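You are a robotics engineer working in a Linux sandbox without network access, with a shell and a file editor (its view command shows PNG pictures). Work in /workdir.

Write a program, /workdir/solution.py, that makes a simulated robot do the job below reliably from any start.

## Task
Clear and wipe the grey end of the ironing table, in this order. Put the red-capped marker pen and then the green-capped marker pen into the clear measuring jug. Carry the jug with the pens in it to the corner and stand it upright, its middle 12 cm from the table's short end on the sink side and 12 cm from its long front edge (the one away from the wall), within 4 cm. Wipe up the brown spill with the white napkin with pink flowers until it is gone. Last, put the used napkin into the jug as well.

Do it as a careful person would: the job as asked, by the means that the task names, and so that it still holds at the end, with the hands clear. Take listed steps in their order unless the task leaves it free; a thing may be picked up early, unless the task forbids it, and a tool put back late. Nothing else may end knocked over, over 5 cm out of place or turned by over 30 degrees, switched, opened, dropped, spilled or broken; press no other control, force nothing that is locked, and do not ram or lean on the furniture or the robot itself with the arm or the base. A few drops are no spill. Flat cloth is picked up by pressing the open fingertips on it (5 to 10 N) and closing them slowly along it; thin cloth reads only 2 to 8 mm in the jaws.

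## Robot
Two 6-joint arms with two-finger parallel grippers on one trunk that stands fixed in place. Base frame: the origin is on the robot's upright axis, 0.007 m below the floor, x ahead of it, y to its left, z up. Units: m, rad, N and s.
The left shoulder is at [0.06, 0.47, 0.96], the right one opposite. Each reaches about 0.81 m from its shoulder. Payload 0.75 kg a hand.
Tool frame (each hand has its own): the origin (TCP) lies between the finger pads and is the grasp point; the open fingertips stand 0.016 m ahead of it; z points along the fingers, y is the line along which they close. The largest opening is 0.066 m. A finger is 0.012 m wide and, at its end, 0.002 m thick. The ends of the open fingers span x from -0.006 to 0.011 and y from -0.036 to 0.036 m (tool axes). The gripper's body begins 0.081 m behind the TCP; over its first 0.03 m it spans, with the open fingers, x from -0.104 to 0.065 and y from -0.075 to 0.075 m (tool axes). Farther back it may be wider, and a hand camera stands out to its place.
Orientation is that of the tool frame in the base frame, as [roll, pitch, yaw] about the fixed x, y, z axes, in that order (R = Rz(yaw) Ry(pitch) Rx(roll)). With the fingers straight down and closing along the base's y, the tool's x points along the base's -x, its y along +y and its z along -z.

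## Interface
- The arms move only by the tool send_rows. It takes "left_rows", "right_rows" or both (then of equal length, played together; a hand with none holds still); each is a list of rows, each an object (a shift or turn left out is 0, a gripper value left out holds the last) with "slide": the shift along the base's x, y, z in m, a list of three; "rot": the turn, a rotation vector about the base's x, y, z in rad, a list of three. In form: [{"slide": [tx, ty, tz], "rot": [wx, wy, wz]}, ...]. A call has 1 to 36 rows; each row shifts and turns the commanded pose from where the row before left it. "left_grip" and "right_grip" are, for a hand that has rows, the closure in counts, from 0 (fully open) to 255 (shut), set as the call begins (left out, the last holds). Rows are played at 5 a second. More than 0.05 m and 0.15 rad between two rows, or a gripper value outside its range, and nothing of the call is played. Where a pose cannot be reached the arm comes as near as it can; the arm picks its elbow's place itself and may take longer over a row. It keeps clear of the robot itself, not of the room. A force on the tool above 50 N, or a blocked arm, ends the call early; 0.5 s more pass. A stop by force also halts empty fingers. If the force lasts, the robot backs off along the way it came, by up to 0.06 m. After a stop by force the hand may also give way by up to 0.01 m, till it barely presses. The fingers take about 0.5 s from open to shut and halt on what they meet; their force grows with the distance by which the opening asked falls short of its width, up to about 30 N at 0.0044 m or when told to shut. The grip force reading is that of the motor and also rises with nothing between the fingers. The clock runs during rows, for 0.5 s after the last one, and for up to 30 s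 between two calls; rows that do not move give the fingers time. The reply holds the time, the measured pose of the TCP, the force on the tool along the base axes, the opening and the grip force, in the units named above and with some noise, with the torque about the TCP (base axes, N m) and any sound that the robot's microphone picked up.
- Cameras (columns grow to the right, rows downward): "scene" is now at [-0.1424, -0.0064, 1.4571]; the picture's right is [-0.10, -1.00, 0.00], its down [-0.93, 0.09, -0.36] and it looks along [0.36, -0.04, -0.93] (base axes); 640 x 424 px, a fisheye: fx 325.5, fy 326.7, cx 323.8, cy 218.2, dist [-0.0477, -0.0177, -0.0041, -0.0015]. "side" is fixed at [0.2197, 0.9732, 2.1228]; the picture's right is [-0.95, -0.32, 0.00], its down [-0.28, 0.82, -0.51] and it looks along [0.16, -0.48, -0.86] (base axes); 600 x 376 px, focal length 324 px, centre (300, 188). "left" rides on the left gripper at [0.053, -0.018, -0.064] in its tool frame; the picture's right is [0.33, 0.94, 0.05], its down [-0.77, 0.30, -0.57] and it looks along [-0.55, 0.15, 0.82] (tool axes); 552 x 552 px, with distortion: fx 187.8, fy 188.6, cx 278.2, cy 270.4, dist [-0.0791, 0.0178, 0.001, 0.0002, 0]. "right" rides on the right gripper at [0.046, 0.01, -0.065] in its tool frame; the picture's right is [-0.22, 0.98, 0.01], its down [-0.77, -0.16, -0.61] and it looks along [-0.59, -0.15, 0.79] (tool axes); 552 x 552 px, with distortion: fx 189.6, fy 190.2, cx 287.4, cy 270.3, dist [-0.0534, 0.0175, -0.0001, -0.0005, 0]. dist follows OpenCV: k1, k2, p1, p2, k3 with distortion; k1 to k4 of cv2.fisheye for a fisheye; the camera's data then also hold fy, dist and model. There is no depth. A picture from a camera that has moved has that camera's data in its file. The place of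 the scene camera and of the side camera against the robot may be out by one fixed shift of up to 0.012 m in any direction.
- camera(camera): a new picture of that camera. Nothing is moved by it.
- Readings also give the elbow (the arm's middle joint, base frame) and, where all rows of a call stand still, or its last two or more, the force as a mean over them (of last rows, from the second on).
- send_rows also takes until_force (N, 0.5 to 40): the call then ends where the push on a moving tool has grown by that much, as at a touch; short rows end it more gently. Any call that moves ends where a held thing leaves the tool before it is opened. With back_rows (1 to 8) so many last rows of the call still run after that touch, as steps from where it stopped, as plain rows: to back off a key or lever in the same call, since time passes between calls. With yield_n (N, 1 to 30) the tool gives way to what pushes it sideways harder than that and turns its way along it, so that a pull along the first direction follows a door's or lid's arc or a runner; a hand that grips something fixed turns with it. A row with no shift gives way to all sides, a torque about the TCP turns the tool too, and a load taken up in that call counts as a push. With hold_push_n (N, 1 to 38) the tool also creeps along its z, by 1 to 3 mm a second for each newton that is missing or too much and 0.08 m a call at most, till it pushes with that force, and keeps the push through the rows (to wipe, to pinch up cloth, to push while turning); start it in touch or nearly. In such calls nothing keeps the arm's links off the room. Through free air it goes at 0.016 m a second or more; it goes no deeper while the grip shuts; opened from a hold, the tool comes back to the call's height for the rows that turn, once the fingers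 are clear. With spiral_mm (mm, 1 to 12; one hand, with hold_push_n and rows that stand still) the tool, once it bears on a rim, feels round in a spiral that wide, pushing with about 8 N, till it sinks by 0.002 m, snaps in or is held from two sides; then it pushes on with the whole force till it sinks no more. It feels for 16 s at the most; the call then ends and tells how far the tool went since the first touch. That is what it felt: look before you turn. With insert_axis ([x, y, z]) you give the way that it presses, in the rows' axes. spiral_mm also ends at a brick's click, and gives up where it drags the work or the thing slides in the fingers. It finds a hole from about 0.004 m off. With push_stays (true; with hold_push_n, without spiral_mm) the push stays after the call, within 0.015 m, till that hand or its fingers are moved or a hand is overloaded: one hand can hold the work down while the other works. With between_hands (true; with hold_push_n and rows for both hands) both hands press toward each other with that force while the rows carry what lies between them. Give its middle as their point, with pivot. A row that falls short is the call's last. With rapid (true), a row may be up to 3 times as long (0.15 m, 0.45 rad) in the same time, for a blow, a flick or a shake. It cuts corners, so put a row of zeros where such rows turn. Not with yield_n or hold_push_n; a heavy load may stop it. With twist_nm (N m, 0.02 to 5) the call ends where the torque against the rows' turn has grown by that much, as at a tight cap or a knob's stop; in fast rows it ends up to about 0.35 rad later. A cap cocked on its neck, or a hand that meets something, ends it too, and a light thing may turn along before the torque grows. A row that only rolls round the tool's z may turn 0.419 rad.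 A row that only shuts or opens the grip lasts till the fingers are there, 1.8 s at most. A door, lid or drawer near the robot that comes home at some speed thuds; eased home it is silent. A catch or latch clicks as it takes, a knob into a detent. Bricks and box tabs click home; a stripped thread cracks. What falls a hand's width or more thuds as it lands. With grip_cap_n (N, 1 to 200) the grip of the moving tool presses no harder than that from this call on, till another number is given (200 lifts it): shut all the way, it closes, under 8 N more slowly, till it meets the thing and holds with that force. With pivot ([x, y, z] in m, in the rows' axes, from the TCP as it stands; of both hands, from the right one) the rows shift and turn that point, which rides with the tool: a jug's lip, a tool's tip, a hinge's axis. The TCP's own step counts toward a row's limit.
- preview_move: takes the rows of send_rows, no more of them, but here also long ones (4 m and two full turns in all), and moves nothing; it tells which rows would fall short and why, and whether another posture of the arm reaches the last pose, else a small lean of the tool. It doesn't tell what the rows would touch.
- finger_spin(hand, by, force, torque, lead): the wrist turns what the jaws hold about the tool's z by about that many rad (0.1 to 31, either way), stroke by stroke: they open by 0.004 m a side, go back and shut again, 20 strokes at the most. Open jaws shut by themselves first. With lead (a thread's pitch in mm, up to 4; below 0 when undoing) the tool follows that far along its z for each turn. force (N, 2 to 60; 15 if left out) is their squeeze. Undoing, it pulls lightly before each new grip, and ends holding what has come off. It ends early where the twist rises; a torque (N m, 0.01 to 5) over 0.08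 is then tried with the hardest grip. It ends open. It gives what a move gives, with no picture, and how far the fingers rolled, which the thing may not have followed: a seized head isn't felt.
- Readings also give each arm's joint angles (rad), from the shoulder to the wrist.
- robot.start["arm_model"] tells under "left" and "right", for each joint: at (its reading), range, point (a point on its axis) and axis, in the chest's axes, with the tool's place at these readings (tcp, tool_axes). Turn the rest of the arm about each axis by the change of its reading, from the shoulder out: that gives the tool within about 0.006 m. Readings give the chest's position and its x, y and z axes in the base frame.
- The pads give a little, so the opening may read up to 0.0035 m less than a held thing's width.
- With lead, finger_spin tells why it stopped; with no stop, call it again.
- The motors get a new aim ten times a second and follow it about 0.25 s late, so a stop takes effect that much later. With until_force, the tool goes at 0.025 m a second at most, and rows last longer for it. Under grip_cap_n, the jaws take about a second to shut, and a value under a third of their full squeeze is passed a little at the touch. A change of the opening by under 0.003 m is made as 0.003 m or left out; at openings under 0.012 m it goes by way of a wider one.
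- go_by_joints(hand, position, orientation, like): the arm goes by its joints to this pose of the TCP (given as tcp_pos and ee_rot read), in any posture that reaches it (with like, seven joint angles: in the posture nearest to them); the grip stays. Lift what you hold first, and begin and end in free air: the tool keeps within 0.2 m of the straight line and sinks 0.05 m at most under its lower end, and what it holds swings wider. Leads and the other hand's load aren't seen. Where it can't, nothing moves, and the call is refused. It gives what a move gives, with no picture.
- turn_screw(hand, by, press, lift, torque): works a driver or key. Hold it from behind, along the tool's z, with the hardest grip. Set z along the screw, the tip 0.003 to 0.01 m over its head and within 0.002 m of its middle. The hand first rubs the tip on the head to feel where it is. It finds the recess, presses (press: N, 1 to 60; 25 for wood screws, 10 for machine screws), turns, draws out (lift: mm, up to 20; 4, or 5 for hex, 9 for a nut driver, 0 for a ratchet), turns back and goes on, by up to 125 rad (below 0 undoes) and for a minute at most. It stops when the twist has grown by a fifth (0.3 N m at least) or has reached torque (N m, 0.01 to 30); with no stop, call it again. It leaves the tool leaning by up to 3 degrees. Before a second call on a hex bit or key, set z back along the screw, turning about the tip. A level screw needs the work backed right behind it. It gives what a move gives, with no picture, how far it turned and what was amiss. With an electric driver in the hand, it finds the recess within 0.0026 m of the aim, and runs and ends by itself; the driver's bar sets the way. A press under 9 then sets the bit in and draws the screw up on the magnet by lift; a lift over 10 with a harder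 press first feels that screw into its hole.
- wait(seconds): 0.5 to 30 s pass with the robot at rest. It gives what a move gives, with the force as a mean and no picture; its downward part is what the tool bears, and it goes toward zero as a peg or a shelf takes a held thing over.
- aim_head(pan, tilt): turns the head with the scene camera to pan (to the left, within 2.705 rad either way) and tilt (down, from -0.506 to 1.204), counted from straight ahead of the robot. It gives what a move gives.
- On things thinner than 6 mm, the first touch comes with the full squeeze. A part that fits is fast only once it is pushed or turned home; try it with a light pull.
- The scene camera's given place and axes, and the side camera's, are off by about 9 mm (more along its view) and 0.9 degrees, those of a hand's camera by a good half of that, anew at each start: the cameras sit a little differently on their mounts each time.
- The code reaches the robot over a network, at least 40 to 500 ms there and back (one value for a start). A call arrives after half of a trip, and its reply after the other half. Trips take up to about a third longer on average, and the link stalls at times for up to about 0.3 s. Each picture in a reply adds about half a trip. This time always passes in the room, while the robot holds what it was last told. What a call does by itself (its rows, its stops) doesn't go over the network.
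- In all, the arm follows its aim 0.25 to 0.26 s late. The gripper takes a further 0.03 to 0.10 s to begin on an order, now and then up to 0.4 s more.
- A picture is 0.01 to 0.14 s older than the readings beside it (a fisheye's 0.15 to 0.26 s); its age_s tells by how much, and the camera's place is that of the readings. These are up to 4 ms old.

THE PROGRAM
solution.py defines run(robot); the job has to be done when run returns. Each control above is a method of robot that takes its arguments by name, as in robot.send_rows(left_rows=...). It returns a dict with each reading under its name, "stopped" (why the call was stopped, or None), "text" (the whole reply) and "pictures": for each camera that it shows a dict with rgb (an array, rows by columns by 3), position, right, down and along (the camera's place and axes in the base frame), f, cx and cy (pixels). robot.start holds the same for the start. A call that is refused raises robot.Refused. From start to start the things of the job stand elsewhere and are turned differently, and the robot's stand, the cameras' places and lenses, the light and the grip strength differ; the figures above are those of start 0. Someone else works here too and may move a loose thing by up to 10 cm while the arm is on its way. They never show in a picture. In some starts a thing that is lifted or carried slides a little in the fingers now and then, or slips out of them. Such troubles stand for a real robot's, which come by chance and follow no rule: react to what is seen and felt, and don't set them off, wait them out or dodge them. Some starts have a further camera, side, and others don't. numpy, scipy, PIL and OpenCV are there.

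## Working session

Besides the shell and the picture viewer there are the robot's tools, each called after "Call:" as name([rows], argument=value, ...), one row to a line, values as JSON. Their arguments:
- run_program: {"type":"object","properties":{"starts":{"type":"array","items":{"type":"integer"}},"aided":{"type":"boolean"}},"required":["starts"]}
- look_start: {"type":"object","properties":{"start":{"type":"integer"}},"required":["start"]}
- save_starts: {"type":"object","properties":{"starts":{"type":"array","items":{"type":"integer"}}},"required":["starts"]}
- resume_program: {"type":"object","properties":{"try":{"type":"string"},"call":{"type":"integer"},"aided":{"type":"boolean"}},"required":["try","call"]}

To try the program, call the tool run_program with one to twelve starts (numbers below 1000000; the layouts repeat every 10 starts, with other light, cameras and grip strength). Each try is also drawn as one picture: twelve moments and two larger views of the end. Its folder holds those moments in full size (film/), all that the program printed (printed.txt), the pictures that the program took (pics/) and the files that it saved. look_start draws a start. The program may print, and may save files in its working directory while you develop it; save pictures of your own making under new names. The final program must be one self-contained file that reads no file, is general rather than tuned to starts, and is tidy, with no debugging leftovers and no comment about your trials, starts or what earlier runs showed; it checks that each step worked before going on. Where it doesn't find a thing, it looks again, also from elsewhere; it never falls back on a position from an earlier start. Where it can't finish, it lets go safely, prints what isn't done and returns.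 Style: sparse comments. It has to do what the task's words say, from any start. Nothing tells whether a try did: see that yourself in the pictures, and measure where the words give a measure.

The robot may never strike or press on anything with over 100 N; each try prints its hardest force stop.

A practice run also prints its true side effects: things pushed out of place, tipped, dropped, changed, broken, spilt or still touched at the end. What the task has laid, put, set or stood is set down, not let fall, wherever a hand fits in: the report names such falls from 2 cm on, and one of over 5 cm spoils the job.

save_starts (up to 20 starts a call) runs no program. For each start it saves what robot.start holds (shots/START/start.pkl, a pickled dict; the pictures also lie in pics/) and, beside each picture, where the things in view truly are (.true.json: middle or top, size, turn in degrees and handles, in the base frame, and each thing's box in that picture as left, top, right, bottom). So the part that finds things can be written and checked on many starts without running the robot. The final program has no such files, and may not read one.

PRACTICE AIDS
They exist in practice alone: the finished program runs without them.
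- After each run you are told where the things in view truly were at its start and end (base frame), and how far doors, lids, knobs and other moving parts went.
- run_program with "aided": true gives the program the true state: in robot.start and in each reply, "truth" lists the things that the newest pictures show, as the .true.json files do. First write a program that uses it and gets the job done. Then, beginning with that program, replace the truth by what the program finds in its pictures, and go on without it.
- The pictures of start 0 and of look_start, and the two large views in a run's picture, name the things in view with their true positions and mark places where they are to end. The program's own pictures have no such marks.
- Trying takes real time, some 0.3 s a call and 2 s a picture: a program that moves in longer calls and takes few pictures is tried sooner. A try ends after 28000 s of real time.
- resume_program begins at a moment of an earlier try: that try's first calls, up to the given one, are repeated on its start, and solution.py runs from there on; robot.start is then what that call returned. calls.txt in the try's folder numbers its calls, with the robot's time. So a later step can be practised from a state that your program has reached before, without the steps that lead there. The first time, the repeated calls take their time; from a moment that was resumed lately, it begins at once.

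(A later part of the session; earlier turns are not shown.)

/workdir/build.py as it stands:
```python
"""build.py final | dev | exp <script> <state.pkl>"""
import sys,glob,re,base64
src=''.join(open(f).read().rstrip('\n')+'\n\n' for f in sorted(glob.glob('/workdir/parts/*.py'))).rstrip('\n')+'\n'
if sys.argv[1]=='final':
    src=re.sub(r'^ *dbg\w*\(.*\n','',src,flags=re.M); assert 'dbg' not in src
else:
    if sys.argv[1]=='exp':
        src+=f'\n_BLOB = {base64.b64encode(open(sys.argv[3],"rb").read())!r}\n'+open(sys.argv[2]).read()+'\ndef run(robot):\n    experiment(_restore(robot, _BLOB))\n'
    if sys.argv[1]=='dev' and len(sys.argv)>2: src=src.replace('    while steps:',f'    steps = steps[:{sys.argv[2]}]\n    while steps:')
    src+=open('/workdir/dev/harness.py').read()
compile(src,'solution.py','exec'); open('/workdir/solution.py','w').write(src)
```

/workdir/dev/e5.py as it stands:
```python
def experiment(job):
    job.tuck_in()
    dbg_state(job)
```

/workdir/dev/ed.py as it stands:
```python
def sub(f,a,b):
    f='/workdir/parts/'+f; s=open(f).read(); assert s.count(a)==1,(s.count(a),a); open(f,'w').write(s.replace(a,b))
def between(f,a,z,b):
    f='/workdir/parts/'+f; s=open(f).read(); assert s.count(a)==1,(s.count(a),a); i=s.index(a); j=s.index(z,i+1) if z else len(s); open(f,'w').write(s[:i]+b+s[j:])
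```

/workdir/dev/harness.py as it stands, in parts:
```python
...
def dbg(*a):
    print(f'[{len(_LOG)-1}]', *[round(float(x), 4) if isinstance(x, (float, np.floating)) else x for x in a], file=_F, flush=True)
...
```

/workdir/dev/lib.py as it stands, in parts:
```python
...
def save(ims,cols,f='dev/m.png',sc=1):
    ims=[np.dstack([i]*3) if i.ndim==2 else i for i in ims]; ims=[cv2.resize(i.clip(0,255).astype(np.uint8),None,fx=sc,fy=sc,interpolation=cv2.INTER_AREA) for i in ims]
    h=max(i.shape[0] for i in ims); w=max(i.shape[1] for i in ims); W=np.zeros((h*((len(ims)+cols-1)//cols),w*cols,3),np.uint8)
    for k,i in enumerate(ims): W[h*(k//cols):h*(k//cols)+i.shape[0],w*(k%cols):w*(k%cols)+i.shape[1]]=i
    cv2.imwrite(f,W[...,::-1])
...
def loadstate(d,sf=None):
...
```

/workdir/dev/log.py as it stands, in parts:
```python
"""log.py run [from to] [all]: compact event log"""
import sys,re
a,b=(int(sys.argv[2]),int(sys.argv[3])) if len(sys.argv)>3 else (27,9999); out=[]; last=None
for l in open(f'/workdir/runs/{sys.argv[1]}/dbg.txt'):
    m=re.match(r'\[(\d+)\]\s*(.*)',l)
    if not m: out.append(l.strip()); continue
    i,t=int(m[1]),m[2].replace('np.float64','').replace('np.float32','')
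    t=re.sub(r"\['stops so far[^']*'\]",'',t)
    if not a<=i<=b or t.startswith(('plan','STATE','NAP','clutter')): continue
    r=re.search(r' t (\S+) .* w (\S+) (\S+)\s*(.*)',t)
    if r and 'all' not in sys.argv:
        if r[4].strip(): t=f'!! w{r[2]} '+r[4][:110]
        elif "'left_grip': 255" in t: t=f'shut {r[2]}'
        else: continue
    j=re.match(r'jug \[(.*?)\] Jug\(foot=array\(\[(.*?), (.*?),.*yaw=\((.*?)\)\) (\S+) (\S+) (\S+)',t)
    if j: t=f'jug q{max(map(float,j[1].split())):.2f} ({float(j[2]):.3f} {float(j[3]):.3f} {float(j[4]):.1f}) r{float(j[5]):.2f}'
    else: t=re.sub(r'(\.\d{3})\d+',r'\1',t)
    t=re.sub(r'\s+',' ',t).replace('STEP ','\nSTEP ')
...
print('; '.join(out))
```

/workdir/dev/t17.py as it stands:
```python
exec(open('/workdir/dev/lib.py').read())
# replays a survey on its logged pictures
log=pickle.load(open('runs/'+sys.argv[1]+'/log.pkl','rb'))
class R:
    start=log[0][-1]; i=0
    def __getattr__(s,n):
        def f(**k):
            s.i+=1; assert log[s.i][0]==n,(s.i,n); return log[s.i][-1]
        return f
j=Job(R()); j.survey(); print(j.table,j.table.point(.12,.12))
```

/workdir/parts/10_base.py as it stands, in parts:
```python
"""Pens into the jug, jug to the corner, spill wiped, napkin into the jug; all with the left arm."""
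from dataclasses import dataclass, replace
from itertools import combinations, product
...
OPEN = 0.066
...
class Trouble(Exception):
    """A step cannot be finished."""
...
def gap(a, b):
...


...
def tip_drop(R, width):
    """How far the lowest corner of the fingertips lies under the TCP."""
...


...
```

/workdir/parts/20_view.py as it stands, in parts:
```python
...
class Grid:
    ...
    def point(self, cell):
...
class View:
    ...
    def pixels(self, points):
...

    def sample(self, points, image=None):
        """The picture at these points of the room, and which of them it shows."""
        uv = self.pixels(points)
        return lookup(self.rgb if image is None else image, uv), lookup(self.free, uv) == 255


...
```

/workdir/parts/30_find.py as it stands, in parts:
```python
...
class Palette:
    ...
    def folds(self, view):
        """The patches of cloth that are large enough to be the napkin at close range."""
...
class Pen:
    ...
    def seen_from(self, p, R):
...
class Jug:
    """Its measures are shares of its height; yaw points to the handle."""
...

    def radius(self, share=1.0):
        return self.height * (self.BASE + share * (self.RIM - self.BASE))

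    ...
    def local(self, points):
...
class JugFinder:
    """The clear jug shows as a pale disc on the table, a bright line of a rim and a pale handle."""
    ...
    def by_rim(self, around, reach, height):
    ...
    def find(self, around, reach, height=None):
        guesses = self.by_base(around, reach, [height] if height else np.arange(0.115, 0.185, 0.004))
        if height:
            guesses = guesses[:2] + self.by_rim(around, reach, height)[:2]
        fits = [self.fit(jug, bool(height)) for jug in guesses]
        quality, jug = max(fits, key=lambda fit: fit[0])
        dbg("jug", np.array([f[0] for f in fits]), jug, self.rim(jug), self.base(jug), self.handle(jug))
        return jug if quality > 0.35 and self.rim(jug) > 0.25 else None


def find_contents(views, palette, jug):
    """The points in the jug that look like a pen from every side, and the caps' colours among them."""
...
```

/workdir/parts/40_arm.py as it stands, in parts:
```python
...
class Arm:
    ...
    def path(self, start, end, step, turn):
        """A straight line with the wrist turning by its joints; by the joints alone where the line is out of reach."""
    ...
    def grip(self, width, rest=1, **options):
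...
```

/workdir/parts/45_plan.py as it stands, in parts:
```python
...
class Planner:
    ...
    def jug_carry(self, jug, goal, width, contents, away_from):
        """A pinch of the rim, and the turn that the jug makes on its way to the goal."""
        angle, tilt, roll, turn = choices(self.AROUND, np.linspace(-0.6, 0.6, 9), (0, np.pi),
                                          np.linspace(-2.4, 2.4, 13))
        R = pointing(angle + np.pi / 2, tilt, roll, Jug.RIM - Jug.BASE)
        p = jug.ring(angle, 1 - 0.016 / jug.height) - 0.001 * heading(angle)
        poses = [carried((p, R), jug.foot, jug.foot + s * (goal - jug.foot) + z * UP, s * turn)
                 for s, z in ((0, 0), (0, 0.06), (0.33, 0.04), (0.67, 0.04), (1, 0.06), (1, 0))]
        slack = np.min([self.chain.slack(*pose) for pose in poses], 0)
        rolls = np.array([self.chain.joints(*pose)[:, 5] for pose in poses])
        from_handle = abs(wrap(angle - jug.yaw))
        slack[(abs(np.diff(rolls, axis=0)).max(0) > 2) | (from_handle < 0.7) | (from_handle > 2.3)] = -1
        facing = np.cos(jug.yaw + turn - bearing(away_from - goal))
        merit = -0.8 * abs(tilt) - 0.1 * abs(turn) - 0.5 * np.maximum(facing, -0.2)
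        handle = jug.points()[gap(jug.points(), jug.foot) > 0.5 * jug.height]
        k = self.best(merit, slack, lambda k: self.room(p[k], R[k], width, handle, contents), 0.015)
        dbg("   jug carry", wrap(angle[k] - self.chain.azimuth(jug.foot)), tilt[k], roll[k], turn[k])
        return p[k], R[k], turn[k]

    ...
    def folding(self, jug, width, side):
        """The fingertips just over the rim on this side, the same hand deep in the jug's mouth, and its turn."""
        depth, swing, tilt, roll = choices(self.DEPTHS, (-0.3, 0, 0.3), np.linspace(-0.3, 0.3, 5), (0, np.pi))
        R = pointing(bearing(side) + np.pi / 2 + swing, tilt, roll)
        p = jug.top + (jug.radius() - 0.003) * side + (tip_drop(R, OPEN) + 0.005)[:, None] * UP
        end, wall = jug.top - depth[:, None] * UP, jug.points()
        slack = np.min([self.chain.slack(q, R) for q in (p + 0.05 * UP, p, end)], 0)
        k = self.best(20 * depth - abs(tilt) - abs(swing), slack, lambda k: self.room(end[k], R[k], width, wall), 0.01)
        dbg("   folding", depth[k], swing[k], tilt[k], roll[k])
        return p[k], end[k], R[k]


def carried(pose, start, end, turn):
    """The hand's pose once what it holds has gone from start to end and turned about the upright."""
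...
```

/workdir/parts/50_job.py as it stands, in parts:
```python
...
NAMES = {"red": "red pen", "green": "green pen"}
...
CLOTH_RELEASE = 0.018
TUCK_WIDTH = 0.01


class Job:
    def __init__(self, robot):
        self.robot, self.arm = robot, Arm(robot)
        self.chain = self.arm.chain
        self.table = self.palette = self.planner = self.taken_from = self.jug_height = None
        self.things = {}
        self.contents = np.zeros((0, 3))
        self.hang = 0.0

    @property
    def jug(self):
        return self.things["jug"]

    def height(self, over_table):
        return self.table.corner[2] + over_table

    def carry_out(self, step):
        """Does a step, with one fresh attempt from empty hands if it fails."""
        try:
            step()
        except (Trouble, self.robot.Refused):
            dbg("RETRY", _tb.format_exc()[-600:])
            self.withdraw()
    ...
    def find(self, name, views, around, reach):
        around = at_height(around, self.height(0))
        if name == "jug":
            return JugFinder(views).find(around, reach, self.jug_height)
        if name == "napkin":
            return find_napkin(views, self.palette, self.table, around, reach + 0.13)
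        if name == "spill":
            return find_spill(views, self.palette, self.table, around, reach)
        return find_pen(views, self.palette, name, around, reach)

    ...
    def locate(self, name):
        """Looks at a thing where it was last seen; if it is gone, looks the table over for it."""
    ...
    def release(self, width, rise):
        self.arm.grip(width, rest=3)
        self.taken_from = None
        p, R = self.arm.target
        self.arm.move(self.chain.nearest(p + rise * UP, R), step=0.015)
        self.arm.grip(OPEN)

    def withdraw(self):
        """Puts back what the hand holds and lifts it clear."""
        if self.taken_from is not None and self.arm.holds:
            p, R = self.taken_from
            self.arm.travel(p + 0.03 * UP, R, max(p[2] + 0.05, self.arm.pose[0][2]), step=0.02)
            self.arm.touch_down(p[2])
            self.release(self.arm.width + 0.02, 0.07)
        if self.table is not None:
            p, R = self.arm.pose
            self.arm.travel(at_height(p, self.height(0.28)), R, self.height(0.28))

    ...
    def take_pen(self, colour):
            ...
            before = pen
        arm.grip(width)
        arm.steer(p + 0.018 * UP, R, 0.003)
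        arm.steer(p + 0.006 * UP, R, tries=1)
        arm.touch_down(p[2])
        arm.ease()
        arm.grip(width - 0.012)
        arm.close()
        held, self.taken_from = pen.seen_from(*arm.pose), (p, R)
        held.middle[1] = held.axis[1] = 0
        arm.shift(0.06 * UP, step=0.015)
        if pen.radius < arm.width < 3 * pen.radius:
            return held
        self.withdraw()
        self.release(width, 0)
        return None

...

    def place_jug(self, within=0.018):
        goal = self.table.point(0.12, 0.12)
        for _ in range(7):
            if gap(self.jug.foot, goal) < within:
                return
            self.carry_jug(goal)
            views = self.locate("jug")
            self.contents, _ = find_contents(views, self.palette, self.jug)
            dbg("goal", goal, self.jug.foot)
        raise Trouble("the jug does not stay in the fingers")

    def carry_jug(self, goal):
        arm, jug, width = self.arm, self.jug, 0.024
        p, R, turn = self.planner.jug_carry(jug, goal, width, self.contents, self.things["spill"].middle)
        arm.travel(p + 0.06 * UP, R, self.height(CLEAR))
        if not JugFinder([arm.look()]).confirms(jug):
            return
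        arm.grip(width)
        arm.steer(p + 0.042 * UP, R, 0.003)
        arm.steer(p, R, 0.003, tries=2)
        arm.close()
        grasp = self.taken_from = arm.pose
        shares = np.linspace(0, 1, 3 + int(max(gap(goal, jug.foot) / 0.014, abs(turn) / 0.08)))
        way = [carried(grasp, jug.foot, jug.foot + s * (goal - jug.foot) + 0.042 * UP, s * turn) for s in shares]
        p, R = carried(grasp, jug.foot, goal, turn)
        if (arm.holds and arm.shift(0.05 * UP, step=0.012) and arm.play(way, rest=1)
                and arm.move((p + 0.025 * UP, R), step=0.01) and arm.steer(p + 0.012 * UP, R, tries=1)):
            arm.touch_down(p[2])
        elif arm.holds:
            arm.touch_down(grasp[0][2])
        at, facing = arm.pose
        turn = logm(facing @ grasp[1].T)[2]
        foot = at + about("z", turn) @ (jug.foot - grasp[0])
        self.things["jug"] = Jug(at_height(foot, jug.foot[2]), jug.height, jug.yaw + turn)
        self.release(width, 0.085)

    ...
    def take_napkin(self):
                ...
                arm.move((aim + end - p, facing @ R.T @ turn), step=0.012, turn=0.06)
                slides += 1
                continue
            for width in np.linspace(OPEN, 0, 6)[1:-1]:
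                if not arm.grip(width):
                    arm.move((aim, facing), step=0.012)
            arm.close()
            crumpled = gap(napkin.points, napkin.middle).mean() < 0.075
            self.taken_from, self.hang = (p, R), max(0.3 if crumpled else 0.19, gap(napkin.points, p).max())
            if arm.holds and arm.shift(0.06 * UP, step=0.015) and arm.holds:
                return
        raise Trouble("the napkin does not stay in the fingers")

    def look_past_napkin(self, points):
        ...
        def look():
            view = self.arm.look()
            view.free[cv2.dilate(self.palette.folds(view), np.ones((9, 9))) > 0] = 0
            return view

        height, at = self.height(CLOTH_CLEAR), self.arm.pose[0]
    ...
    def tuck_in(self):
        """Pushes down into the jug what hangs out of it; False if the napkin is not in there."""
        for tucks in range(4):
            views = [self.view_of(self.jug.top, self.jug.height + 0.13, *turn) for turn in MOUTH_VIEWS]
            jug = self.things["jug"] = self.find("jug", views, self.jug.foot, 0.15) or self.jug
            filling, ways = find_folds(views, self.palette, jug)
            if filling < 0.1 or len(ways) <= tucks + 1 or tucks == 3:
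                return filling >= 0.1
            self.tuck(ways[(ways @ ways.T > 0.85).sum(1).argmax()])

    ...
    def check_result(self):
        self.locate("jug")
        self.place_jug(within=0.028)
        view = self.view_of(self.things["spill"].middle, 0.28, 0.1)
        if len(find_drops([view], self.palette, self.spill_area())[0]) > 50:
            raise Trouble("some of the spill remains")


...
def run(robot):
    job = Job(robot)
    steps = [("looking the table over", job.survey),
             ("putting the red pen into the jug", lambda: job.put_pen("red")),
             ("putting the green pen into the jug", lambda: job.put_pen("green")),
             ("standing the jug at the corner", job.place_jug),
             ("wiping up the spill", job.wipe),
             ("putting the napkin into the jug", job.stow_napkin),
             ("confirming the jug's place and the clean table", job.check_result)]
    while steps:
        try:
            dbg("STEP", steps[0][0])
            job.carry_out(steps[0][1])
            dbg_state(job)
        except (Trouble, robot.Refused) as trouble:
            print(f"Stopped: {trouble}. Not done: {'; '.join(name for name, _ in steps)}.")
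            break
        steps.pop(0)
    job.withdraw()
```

View /workdir/dev/m.png

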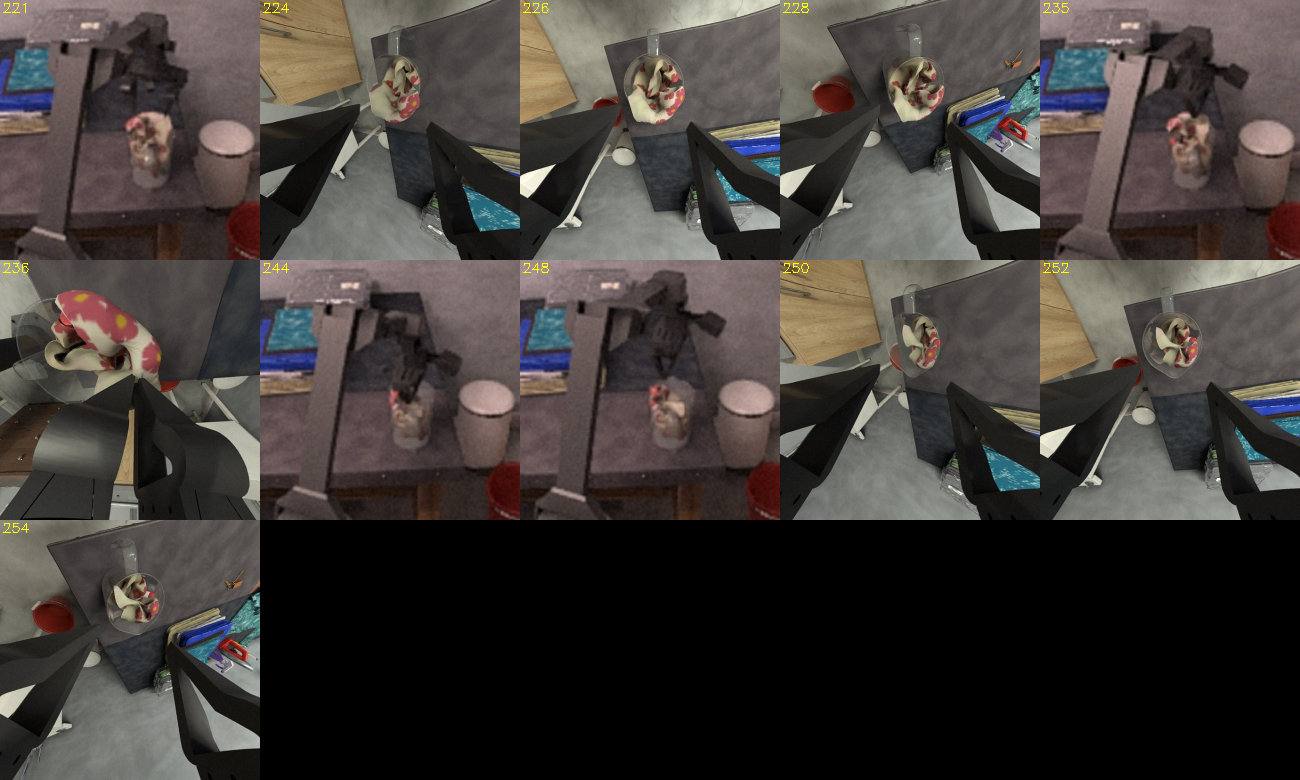

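```bash
cd /workdir && python - <<'E'
import sys; sys.path.insert(0,'dev')
from ed import *
sub('45_plan.py','(tip_drop(R, OPEN) + 0.005)','(tip_drop(R, OPEN) + 0.007)')
sub('10_base.py','from dataclasses import','from copy import copy\nfrom dataclasses import')
sub('20_view.py','''    def sample(self, points''','''    def without(self, mask, margin):
        view = copy(self)
        view.free = self.free * (cv2.dilate(mask, np.ones((2 * margin + 1,) * 2)) == 0)
        return view

    def sample(self, points''')
sub('30_find.py','''            guesses = guesses[:2] + self.by_rim(around, reach, height)[:2]
''','''            guesses = guesses[:2] + self.by_rim(around, reach, height)[:2] + [Jug(around, height, 0.0)]
''')
sub('30_find.py','''    def radius(self, share=1.0):''','''    @property
    def place(self):
        """The middle of the area that it takes up, which the handle draws a little to its side."""
        return self.local((0.05, 0, 0))

    def radius(self, share=1.0):''')
sub('50_job.py','''            return JugFinder(views).find(around, reach, self.jug_height)
''','''            search = around, reach, self.jug_height
            return (JugFinder(views).find(*search)
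                    or JugFinder([view.without(self.palette.folds(view), 1) for view in views]).find(*search))
''')
sub('50_job.py','''            view.free[cv2.dilate(self.palette.folds(view), np.ones((9, 9))) > 0] = 0
            return view
''','''            return view.without(self.palette.folds(view), 4)
''')
between('50_job.py','''    def place_jug(''','''    def carry_jug''','''    def place_jug(self, within=0.012):
        goal = self.table.point(0.12, 0.12)
        for attempt in range(7):
            if gap(self.jug.place, goal) < within + 0.002 * attempt:
                return
            self.carry_jug(goal)
            views = self.locate("jug")
            self.contents, _ = find_contents(views, self.palette, self.jug)
            dbg("goal", goal, self.jug.place)
        raise Trouble("the jug does not stay in the fingers")

''')
sub('50_job.py','''max(gap(goal, jug.foot) / 0.014''','''max(gap(goal, jug.place) / 0.014''')
sub('50_job.py','''carried(grasp, jug.foot, jug.foot + s * (goal - jug.foot)''','''carried(grasp, jug.place, jug.place + s * (goal - jug.place)''')
sub('50_job.py','''carried(grasp, jug.foot, goal, turn)''','''carried(grasp, jug.place, goal, turn)''')
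sub('45_plan.py','''carried((p, R), jug.foot, jug.foot + s * (goal - jug.foot)''','''carried((p, R), jug.place, jug.place + s * (goal - jug.place)''')
sub('50_job.py','''        self.place_jug(within=0.028)
''','''        self.place_jug(within=0.018)
''')
E
printf 'def experiment(job):\n    print(job.tuck_in()); job.check_result(); dbg_state(job); job.withdraw()\n' > dev/e5.py; python build.py exp dev/e5.py runs/017_start36/state217.pkl && OMP_NUM_THREADS=1 python dev/t17.py 017_start36 | tail -2
```

```text
clutter 16613 306 0.12015327076005089
Table(corner=array([0.508, 0.529, 0.733]), to_sink=array([ 0.774, -0.633,  0.   ]), to_wall=array([0.633, 0.774, 0.   ])) [0.491 0.698 0.733]
```

Call:
resume_program(try="017_start36", call=217)

```text
start 36: the program ran to its end; ended at 533 s after 68 calls; force stops 0; side effects: none; picture: runs/019_start36/film.png
truly, at the start (base frame, m): marker pen middle [0.558, 0.724, 0.746], turned -15.0 degrees; measuring jug middle [0.319, 0.93, 0.804], turned -142.0 degrees; marker pen middle [0.579, 0.787, 0.746], turned -39.0 degrees; grey table corner top [0.419, 0.783, 0.738], turned -39.0 degrees; flowered napkin middle [0.676, 0.964, 0.738], its own corners [[0.485, 0.933, 0.738], [0.69, 0.783, 0.739], [0.849, 0.988, 0.738], [0.645, 1.137, 0.738]], 100% lying open; small brass cash box key middle [0.7, -0.681, 0.845], turned -39.0 degrees; cash box lock middle [0.72, -0.692, 0.844], turned to -0.0 degrees (shut 0.0, open 90.0)
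truly, at the end (base frame, m): marker pen middle [0.482, 0.712, 0.789], turned -142.0 degrees; measuring jug middle [0.474, 0.692, 0.804], turned -133.0 degrees; marker pen middle [0.471, 0.694, 0.793], turned -40.0 degrees; grey table corner top [0.419, 0.783, 0.738], turned -39.0 degrees; flowered napkin middle [0.481, 0.696, 0.822], its own corners [[0.463, 0.745, 0.817], [0.441, 0.687, 0.775], [0.518, 0.726, 0.782], [0.529, 0.727, 0.861]], 14% lying open; folded teal batik headscarf middle [0.501, 1.161, 0.846], its own corners [[0.354, 1.134, 0.847], [0.359, 1.132, 0.849], [0.361, 1.134, 0.85], [0.363, 1.14, 0.851]], 27% lying open; folded brown cloth middle [0.493, 1.164, 0.84], its own corners [[0.334, 1.132, 0.841], [0.34, 1.13, 0.842], [0.342, 1.133, 0.844], [0.343, 1.14, 0.845]], 27% lying open; folded blue jersey middle [0.46, 1.165, 0.818]; right brass key middle [0.211, 1.049, 0.739], turned to -60.0 degrees (shut -60.0, open 60.0); folded white shirt middle [0.462, 1.172, 0.781]; small brass cash box key middle [0.7, -0.681, 0.845], turned -39.0 degrees; folded beige trousers middle [0.467, 1.16, 0.751]; left brass key middle [0.183, 1.06, 0.739], turned to -60.0 degrees (shut -60.0, open 60.0); cash box lock middle [0.72, -0.692, 0.844], turned to -0.0 degrees (shut 0.0, open 90.0); bunch of keys middle [0.189, 1.083, 0.741], turned -89.0 degrees
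truly, parts that move: cash box lock turns from 0 (shut) to 90 (open) degrees: -0 at the start, -0 to -0 on the way, -0 at the end; right brass key turns from -60 (shut) to 60 (open) degrees: -60 at the start, -60 to -60 on the way, -60 at the end; left brass key turns from -60 (shut) to 60 (open) degrees: -60 at the start, -60 to -60 on the way, -60 at the end
True
```

```bash
cd /workdir && python dev/log.py 019_start36 0 199; python build.py exp dev/e5.py runs/013_start4/state193.pkl
```

```text
[7] jug q0.23 (0.500 0.705 3.9) r0.26; jug q0.72 (0.481 0.695 4.0) r0.72; folds 0.827 [ 3 4 5 6 7 8 9 10 11 12 13 14 15 16 17 18 19 20 21 22]; folding 0.043 0.0 0.0 0.0; [15] shut 0.0; over rim [0.915 0.635 9.397]; [35] jug q0.47 (0.481 0.696 3.9) r0.52; folds 0.831 [ 2 3 4 5 6 7 8 9 10 11 12 13 14 15 16 17 18 19 20]; folding 0.043 0.0 0.0 3.141; [41] shut 0.001; over rim [-0.020 0.778 -1.180]; [61] jug q0.72 (0.482 0.696 4.0) r0.81; folds 0.746 []; [65] jug q0.75 (0.482 0.695 3.9) r0.84; [67] drops 0 hidden 0.0
```

Call:
resume_program(try="013_start4", call=193)

```text
start 4: the program ran to its end; ended at 467 s after 97 calls; force stops 0; side effects: none; picture: runs/020_start4/film.png
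truly, at the start (base frame, m): marker pen middle [0.454, 0.637, 0.772], turned -37.0 degrees; measuring jug middle [0.259, 0.897, 0.834], turned -44.0 degrees; marker pen middle [0.516, 0.707, 0.772], turned 127.0 degrees; grey table corner top [0.321, 0.743, 0.764], turned -44.0 degrees; flowered napkin middle [0.603, 0.905, 0.764], its own corners [[0.403, 0.892, 0.764], [0.6, 0.718, 0.765], [0.785, 0.914, 0.764], [0.587, 1.088, 0.764]], 100% lying open
truly, at the end (base frame, m): marker pen middle [0.409, 0.644, 0.827], turned -94.0 degrees; measuring jug middle [0.394, 0.641, 0.834], turned -40.0 degrees; marker pen middle [0.382, 0.658, 0.818], turned 145.0 degrees; grey table corner top [0.321, 0.743, 0.764], turned -44.0 degrees; flowered napkin middle [0.383, 0.652, 0.837], its own corners [[0.393, 0.692, 0.771], [0.407, 0.662, 0.887], [0.435, 0.655, 0.868], [0.417, 0.665, 0.809]], 13% lying open; folded teal batik headscarf middle [0.441, 1.126, 0.876], its own corners [[0.286, 1.112, 0.877], [0.291, 1.109, 0.879], [0.294, 1.111, 0.88], [0.296, 1.118, 0.881]], 27% lying open; folded brown cloth middle [0.433, 1.13, 0.87], its own corners [[0.265, 1.112, 0.87], [0.271, 1.109, 0.872], [0.274, 1.112, 0.874], [0.276, 1.119, 0.875]], 27% lying open; folded blue jersey middle [0.399, 1.134, 0.847]; folded white shirt middle [0.401, 1.141, 0.809]; folded beige trousers middle [0.406, 1.129, 0.777]
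truly, parts that move: left brass key turns from -60 (shut) to 60 (open) degrees: -60 at the start, -60 to -60 on the way, -60 at the end; right brass key turns from -60 (shut) to 60 (open) degrees: -60 at the start, -60 to -60 on the way, -60 at the end
True
```

```bash
cd /workdir && python dev/log.py 020_start4 0 199; python build.py exp dev/e5.py runs/017_start30/state257.pkl
```

```text
[7] jug q0.51 (0.373 0.652 5.5) r0.56; folds 0.790 [38 39 40 41 42 43 44 45 46 47 49 50 51 53 54 56 59]; folding 0.043 0.0 0.0 3.141; [14] shut 0.0; over rim [ 0.203 -0.326 -2.039]; [34] jug q0.52 (0.372 0.652 5.5) r0.58; folds 0.749 [45 46 47 48 49 50 51 52 53 54 55 57 58 59]; folding 0.043 0.0 0.0 3.141; [41] shut 0.0; over rim [-0.127 0.636 -2.060]; [51] touch -1.296 14.168; [62] jug q0.62 (0.372 0.651 5.5) r0.69; folds 0.688 [49 50 51 52 53 54 55 56]; folding 0.043 0.0 0.0 3.141; [69] shut 0.001; over rim [-0.185 0.454 -0.694]; [90] jug q0.72 (0.371 0.651 5.6) r0.80; folds 0.654 []; [94] jug q0.73 (0.370 0.652 5.6) r0.81; [96] drops 0 hidden 0.0
```

Call:
resume_program(try="017_start30", call=257)

```text
start 30: the program ran to its end; ended at 529 s after 71 calls; force stops 0; side effects: none; picture: runs/021_start30/film.png
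truly, at the start (base frame, m): marker pen middle [0.552, 0.609, 0.763], turned 153.0 degrees; measuring jug middle [0.417, 0.865, 0.821], turned -51.0 degrees; marker pen middle [0.605, 0.69, 0.763], turned 152.0 degrees; grey table corner top [0.457, 0.706, 0.755], turned -51.0 degrees; flowered napkin middle [0.754, 0.829, 0.755], its own corners [[0.557, 0.841, 0.755], [0.727, 0.646, 0.756], [0.932, 0.814, 0.755], [0.762, 1.009, 0.755]], 100% lying open; lint roller middle [0.61, -0.519, 0.857], turned -31.0 degrees; grimy old sponge middle [0.634, -0.671, 0.847]; small brass cash box key middle [0.414, -0.825, 0.861], turned -51.0 degrees; cash box lock middle [0.43, -0.84, 0.86], turned to -0.0 degrees (shut 0.0, open 90.0)
truly, at the end (base frame, m): marker pen middle [0.509, 0.631, 0.815], turned 61.0 degrees; measuring jug middle [0.52, 0.603, 0.821], turned -63.0 degrees; marker pen middle [0.544, 0.598, 0.821], turned 1.0 degrees; grey table corner top [0.457, 0.706, 0.755], turned -51.0 degrees; flowered napkin middle [0.51, 0.612, 0.809], its own corners [[0.517, 0.619, 0.778], [0.471, 0.613, 0.762], [0.522, 0.606, 0.835], [0.514, 0.654, 0.901]], 12% lying open; lint roller middle [0.61, -0.519, 0.857], turned -31.0 degrees; grimy old sponge middle [0.634, -0.671, 0.847]; folded teal batik headscarf middle [0.624, 1.065, 0.866], its own corners [[0.471, 1.072, 0.866], [0.475, 1.068, 0.868], [0.478, 1.07, 0.87], [0.481, 1.076, 0.87]], 27% lying open; small brass cash box key middle [0.414, -0.825, 0.861], turned -51.0 degrees; folded brown cloth middle [0.617, 1.07, 0.859], its own corners [[0.45, 1.074, 0.86], [0.456, 1.071, 0.861], [0.459, 1.073, 0.863], [0.461, 1.08, 0.864]], 27% lying open; folded blue jersey middle [0.584, 1.078, 0.837]; cash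 box lock middle [0.43, -0.84, 0.86], turned to -0.0 degrees (shut 0.0, open 90.0); folded white shirt middle [0.587, 1.085, 0.799]; folded beige trousers middle [0.59, 1.072, 0.768]
truly, parts that move: cash box lock turns from 0 (shut) to 90 (open) degrees: -0 at the start, -0 to -0 on the way, -0 at the end; left brass key turns from -60 (shut) to 60 (open) degrees: -60 at the start, -60 to -60 on the way, -60 at the end; right brass key turns from -60 (shut) to 60 (open) degrees: -60 at the start, -60 to -60 on the way, -60 at the end
True
```

```bash
cd /workdir && python dev/log.py 021_start30 0 199; python - <<'E'
exec(open('/workdir/dev/lib.py').read())
ims=[]
for r in ('019_start36','020_start4','021_start30'):
    J=loadstate(r); K=sorted(J.V); S=[J.S[k] for k in sorted(J.S)]
    ims+=[J.V[k].rgb for k in (K[1],K[3],K[5],K[-2])]
    if S:
        c=S[-1].pixels(J.things['jug'].top).astype(int); ims.append(cv2.resize(S[-1].rgb[c[1]-55:c[1]+65,c[0]-75:c[0]+45],(552,552),interpolation=cv2.INTER_CUBIC))
save(ims,5,sc=.48)
E
```

```text
[7] jug q0.40 (0.536 0.621 5.1) r0.44; folds 0.829 [56 57 58]; folding 0.043 0.0 0.0 0.0; [13] shut 0.002; over rim [-0.739 1.155 -1.717]; [34] jug q0.66 (0.538 0.621 5.2) r0.73; folds 0.626 []; [38] jug q0.74 (0.538 0.620 5.2) r0.82; jug carry 0.393 -0.15 0.0 0.0; [40] jug in place 0.511; [47] shut 0.002; [61] touch -0.701 8.074; [68] jug q0.71 (0.532 0.606 5.1) r0.79; contents 763 [ 4 250 411]; goal [0.529 0.598 0.751] [0.534 0.600 0.751]; [70] drops 0 hidden 0.0
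```

View /workdir/dev/m.png

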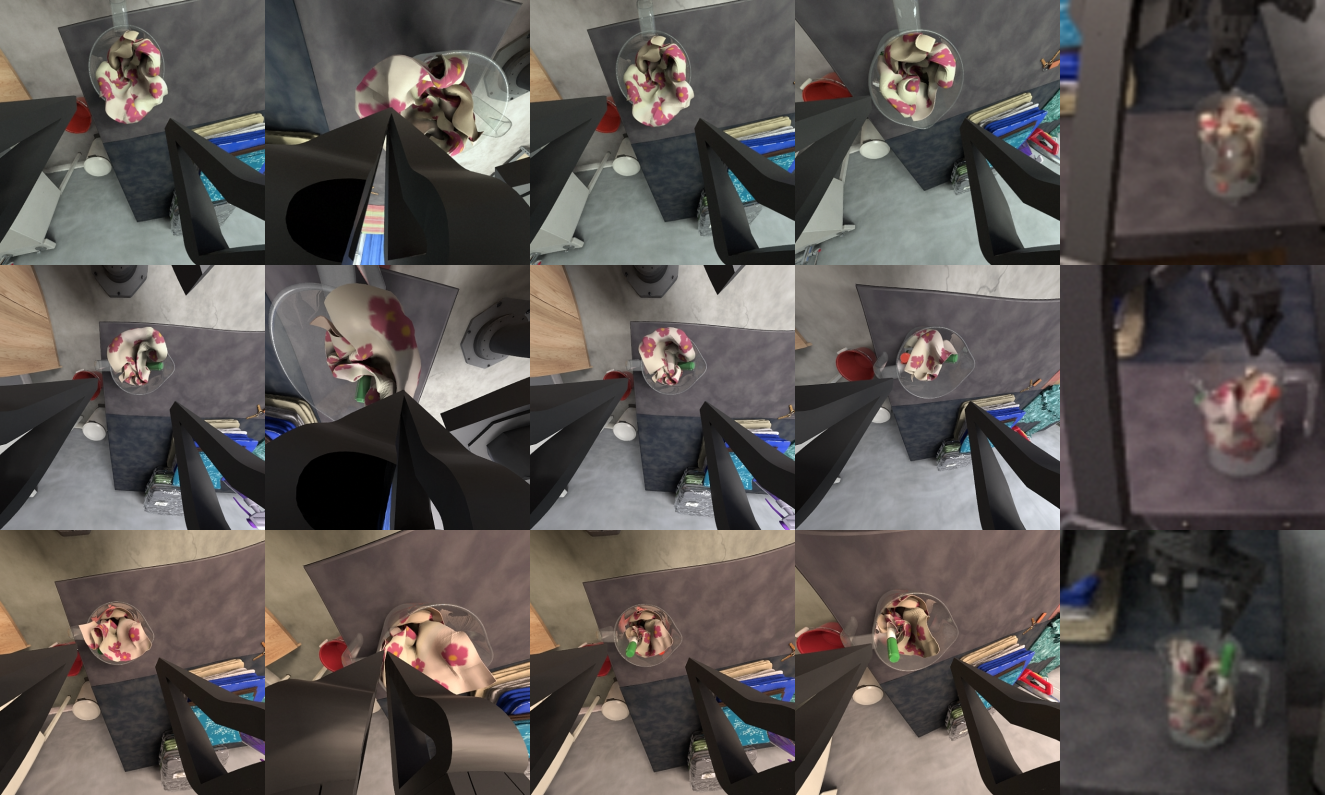

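```bash
cd /workdir && python - <<'E'
import sys; sys.path.insert(0,'dev')
from ed import *
sub('50_job.py','''        """Pushes down into the jug what hangs out of it; False if the napkin is not in there."""
        for tucks in range(4):''','''        """Folds into the jug what hangs out of it; False if the napkin is not in there."""
        for tucks in range(MOST_TUCKS + 1):''')
sub('50_job.py','or tucks == 3:','or tucks == MOST_TUCKS:')
sub('50_job.py','TUCK_WIDTH = 0.01\n','TUCK_WIDTH = 0.01\nMOST_TUCKS = 5\n')
sub('50_job.py','''self.taken_from = self.jug_height = None''','''self.taken = self.taken_from = self.jug_height = None''')
sub('50_job.py','''        self.arm.grip(width, rest=3)
        self.taken_from = None
''','''        if self.taken and not self.arm.holds:
            print(f"The fingers have lost the {self.taken}; looking for it.")
        self.arm.grip(width, rest=3)
        self.taken = self.taken_from = None
''')
sub('50_job.py','''        if self.taken_from is not None and self.arm.holds:''','''        if self.taken and self.arm.holds:''')
sub('50_job.py','''        held, self.taken_from = pen.seen_from(*arm.pose), (p, R)
''','''        self.taken, self.taken_from = NAMES[colour], (p, R)
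        held = pen.seen_from(*arm.pose)
''')
sub('50_job.py','''        grasp = self.taken_from = arm.pose
''','''        grasp = arm.pose
        self.taken, self.taken_from = "jug", grasp
''')
sub('50_job.py','''            self.taken_from, self.hang = (p, R), max(0.3 if crumpled else 0.19, gap(napkin.points, p).max())
''','''            self.hang = max(0.3 if crumpled else 0.19, gap(napkin.points, p).max())
            self.taken, self.taken_from = "napkin", (p, R)
''')
sub('50_job.py','''        except (Trouble, robot.Refused) as trouble:''','''        except Exception as trouble:
            dbg(_tb.format_exc())''')
E
python build.py final && python build.py dev
```

```text
(no output)
```

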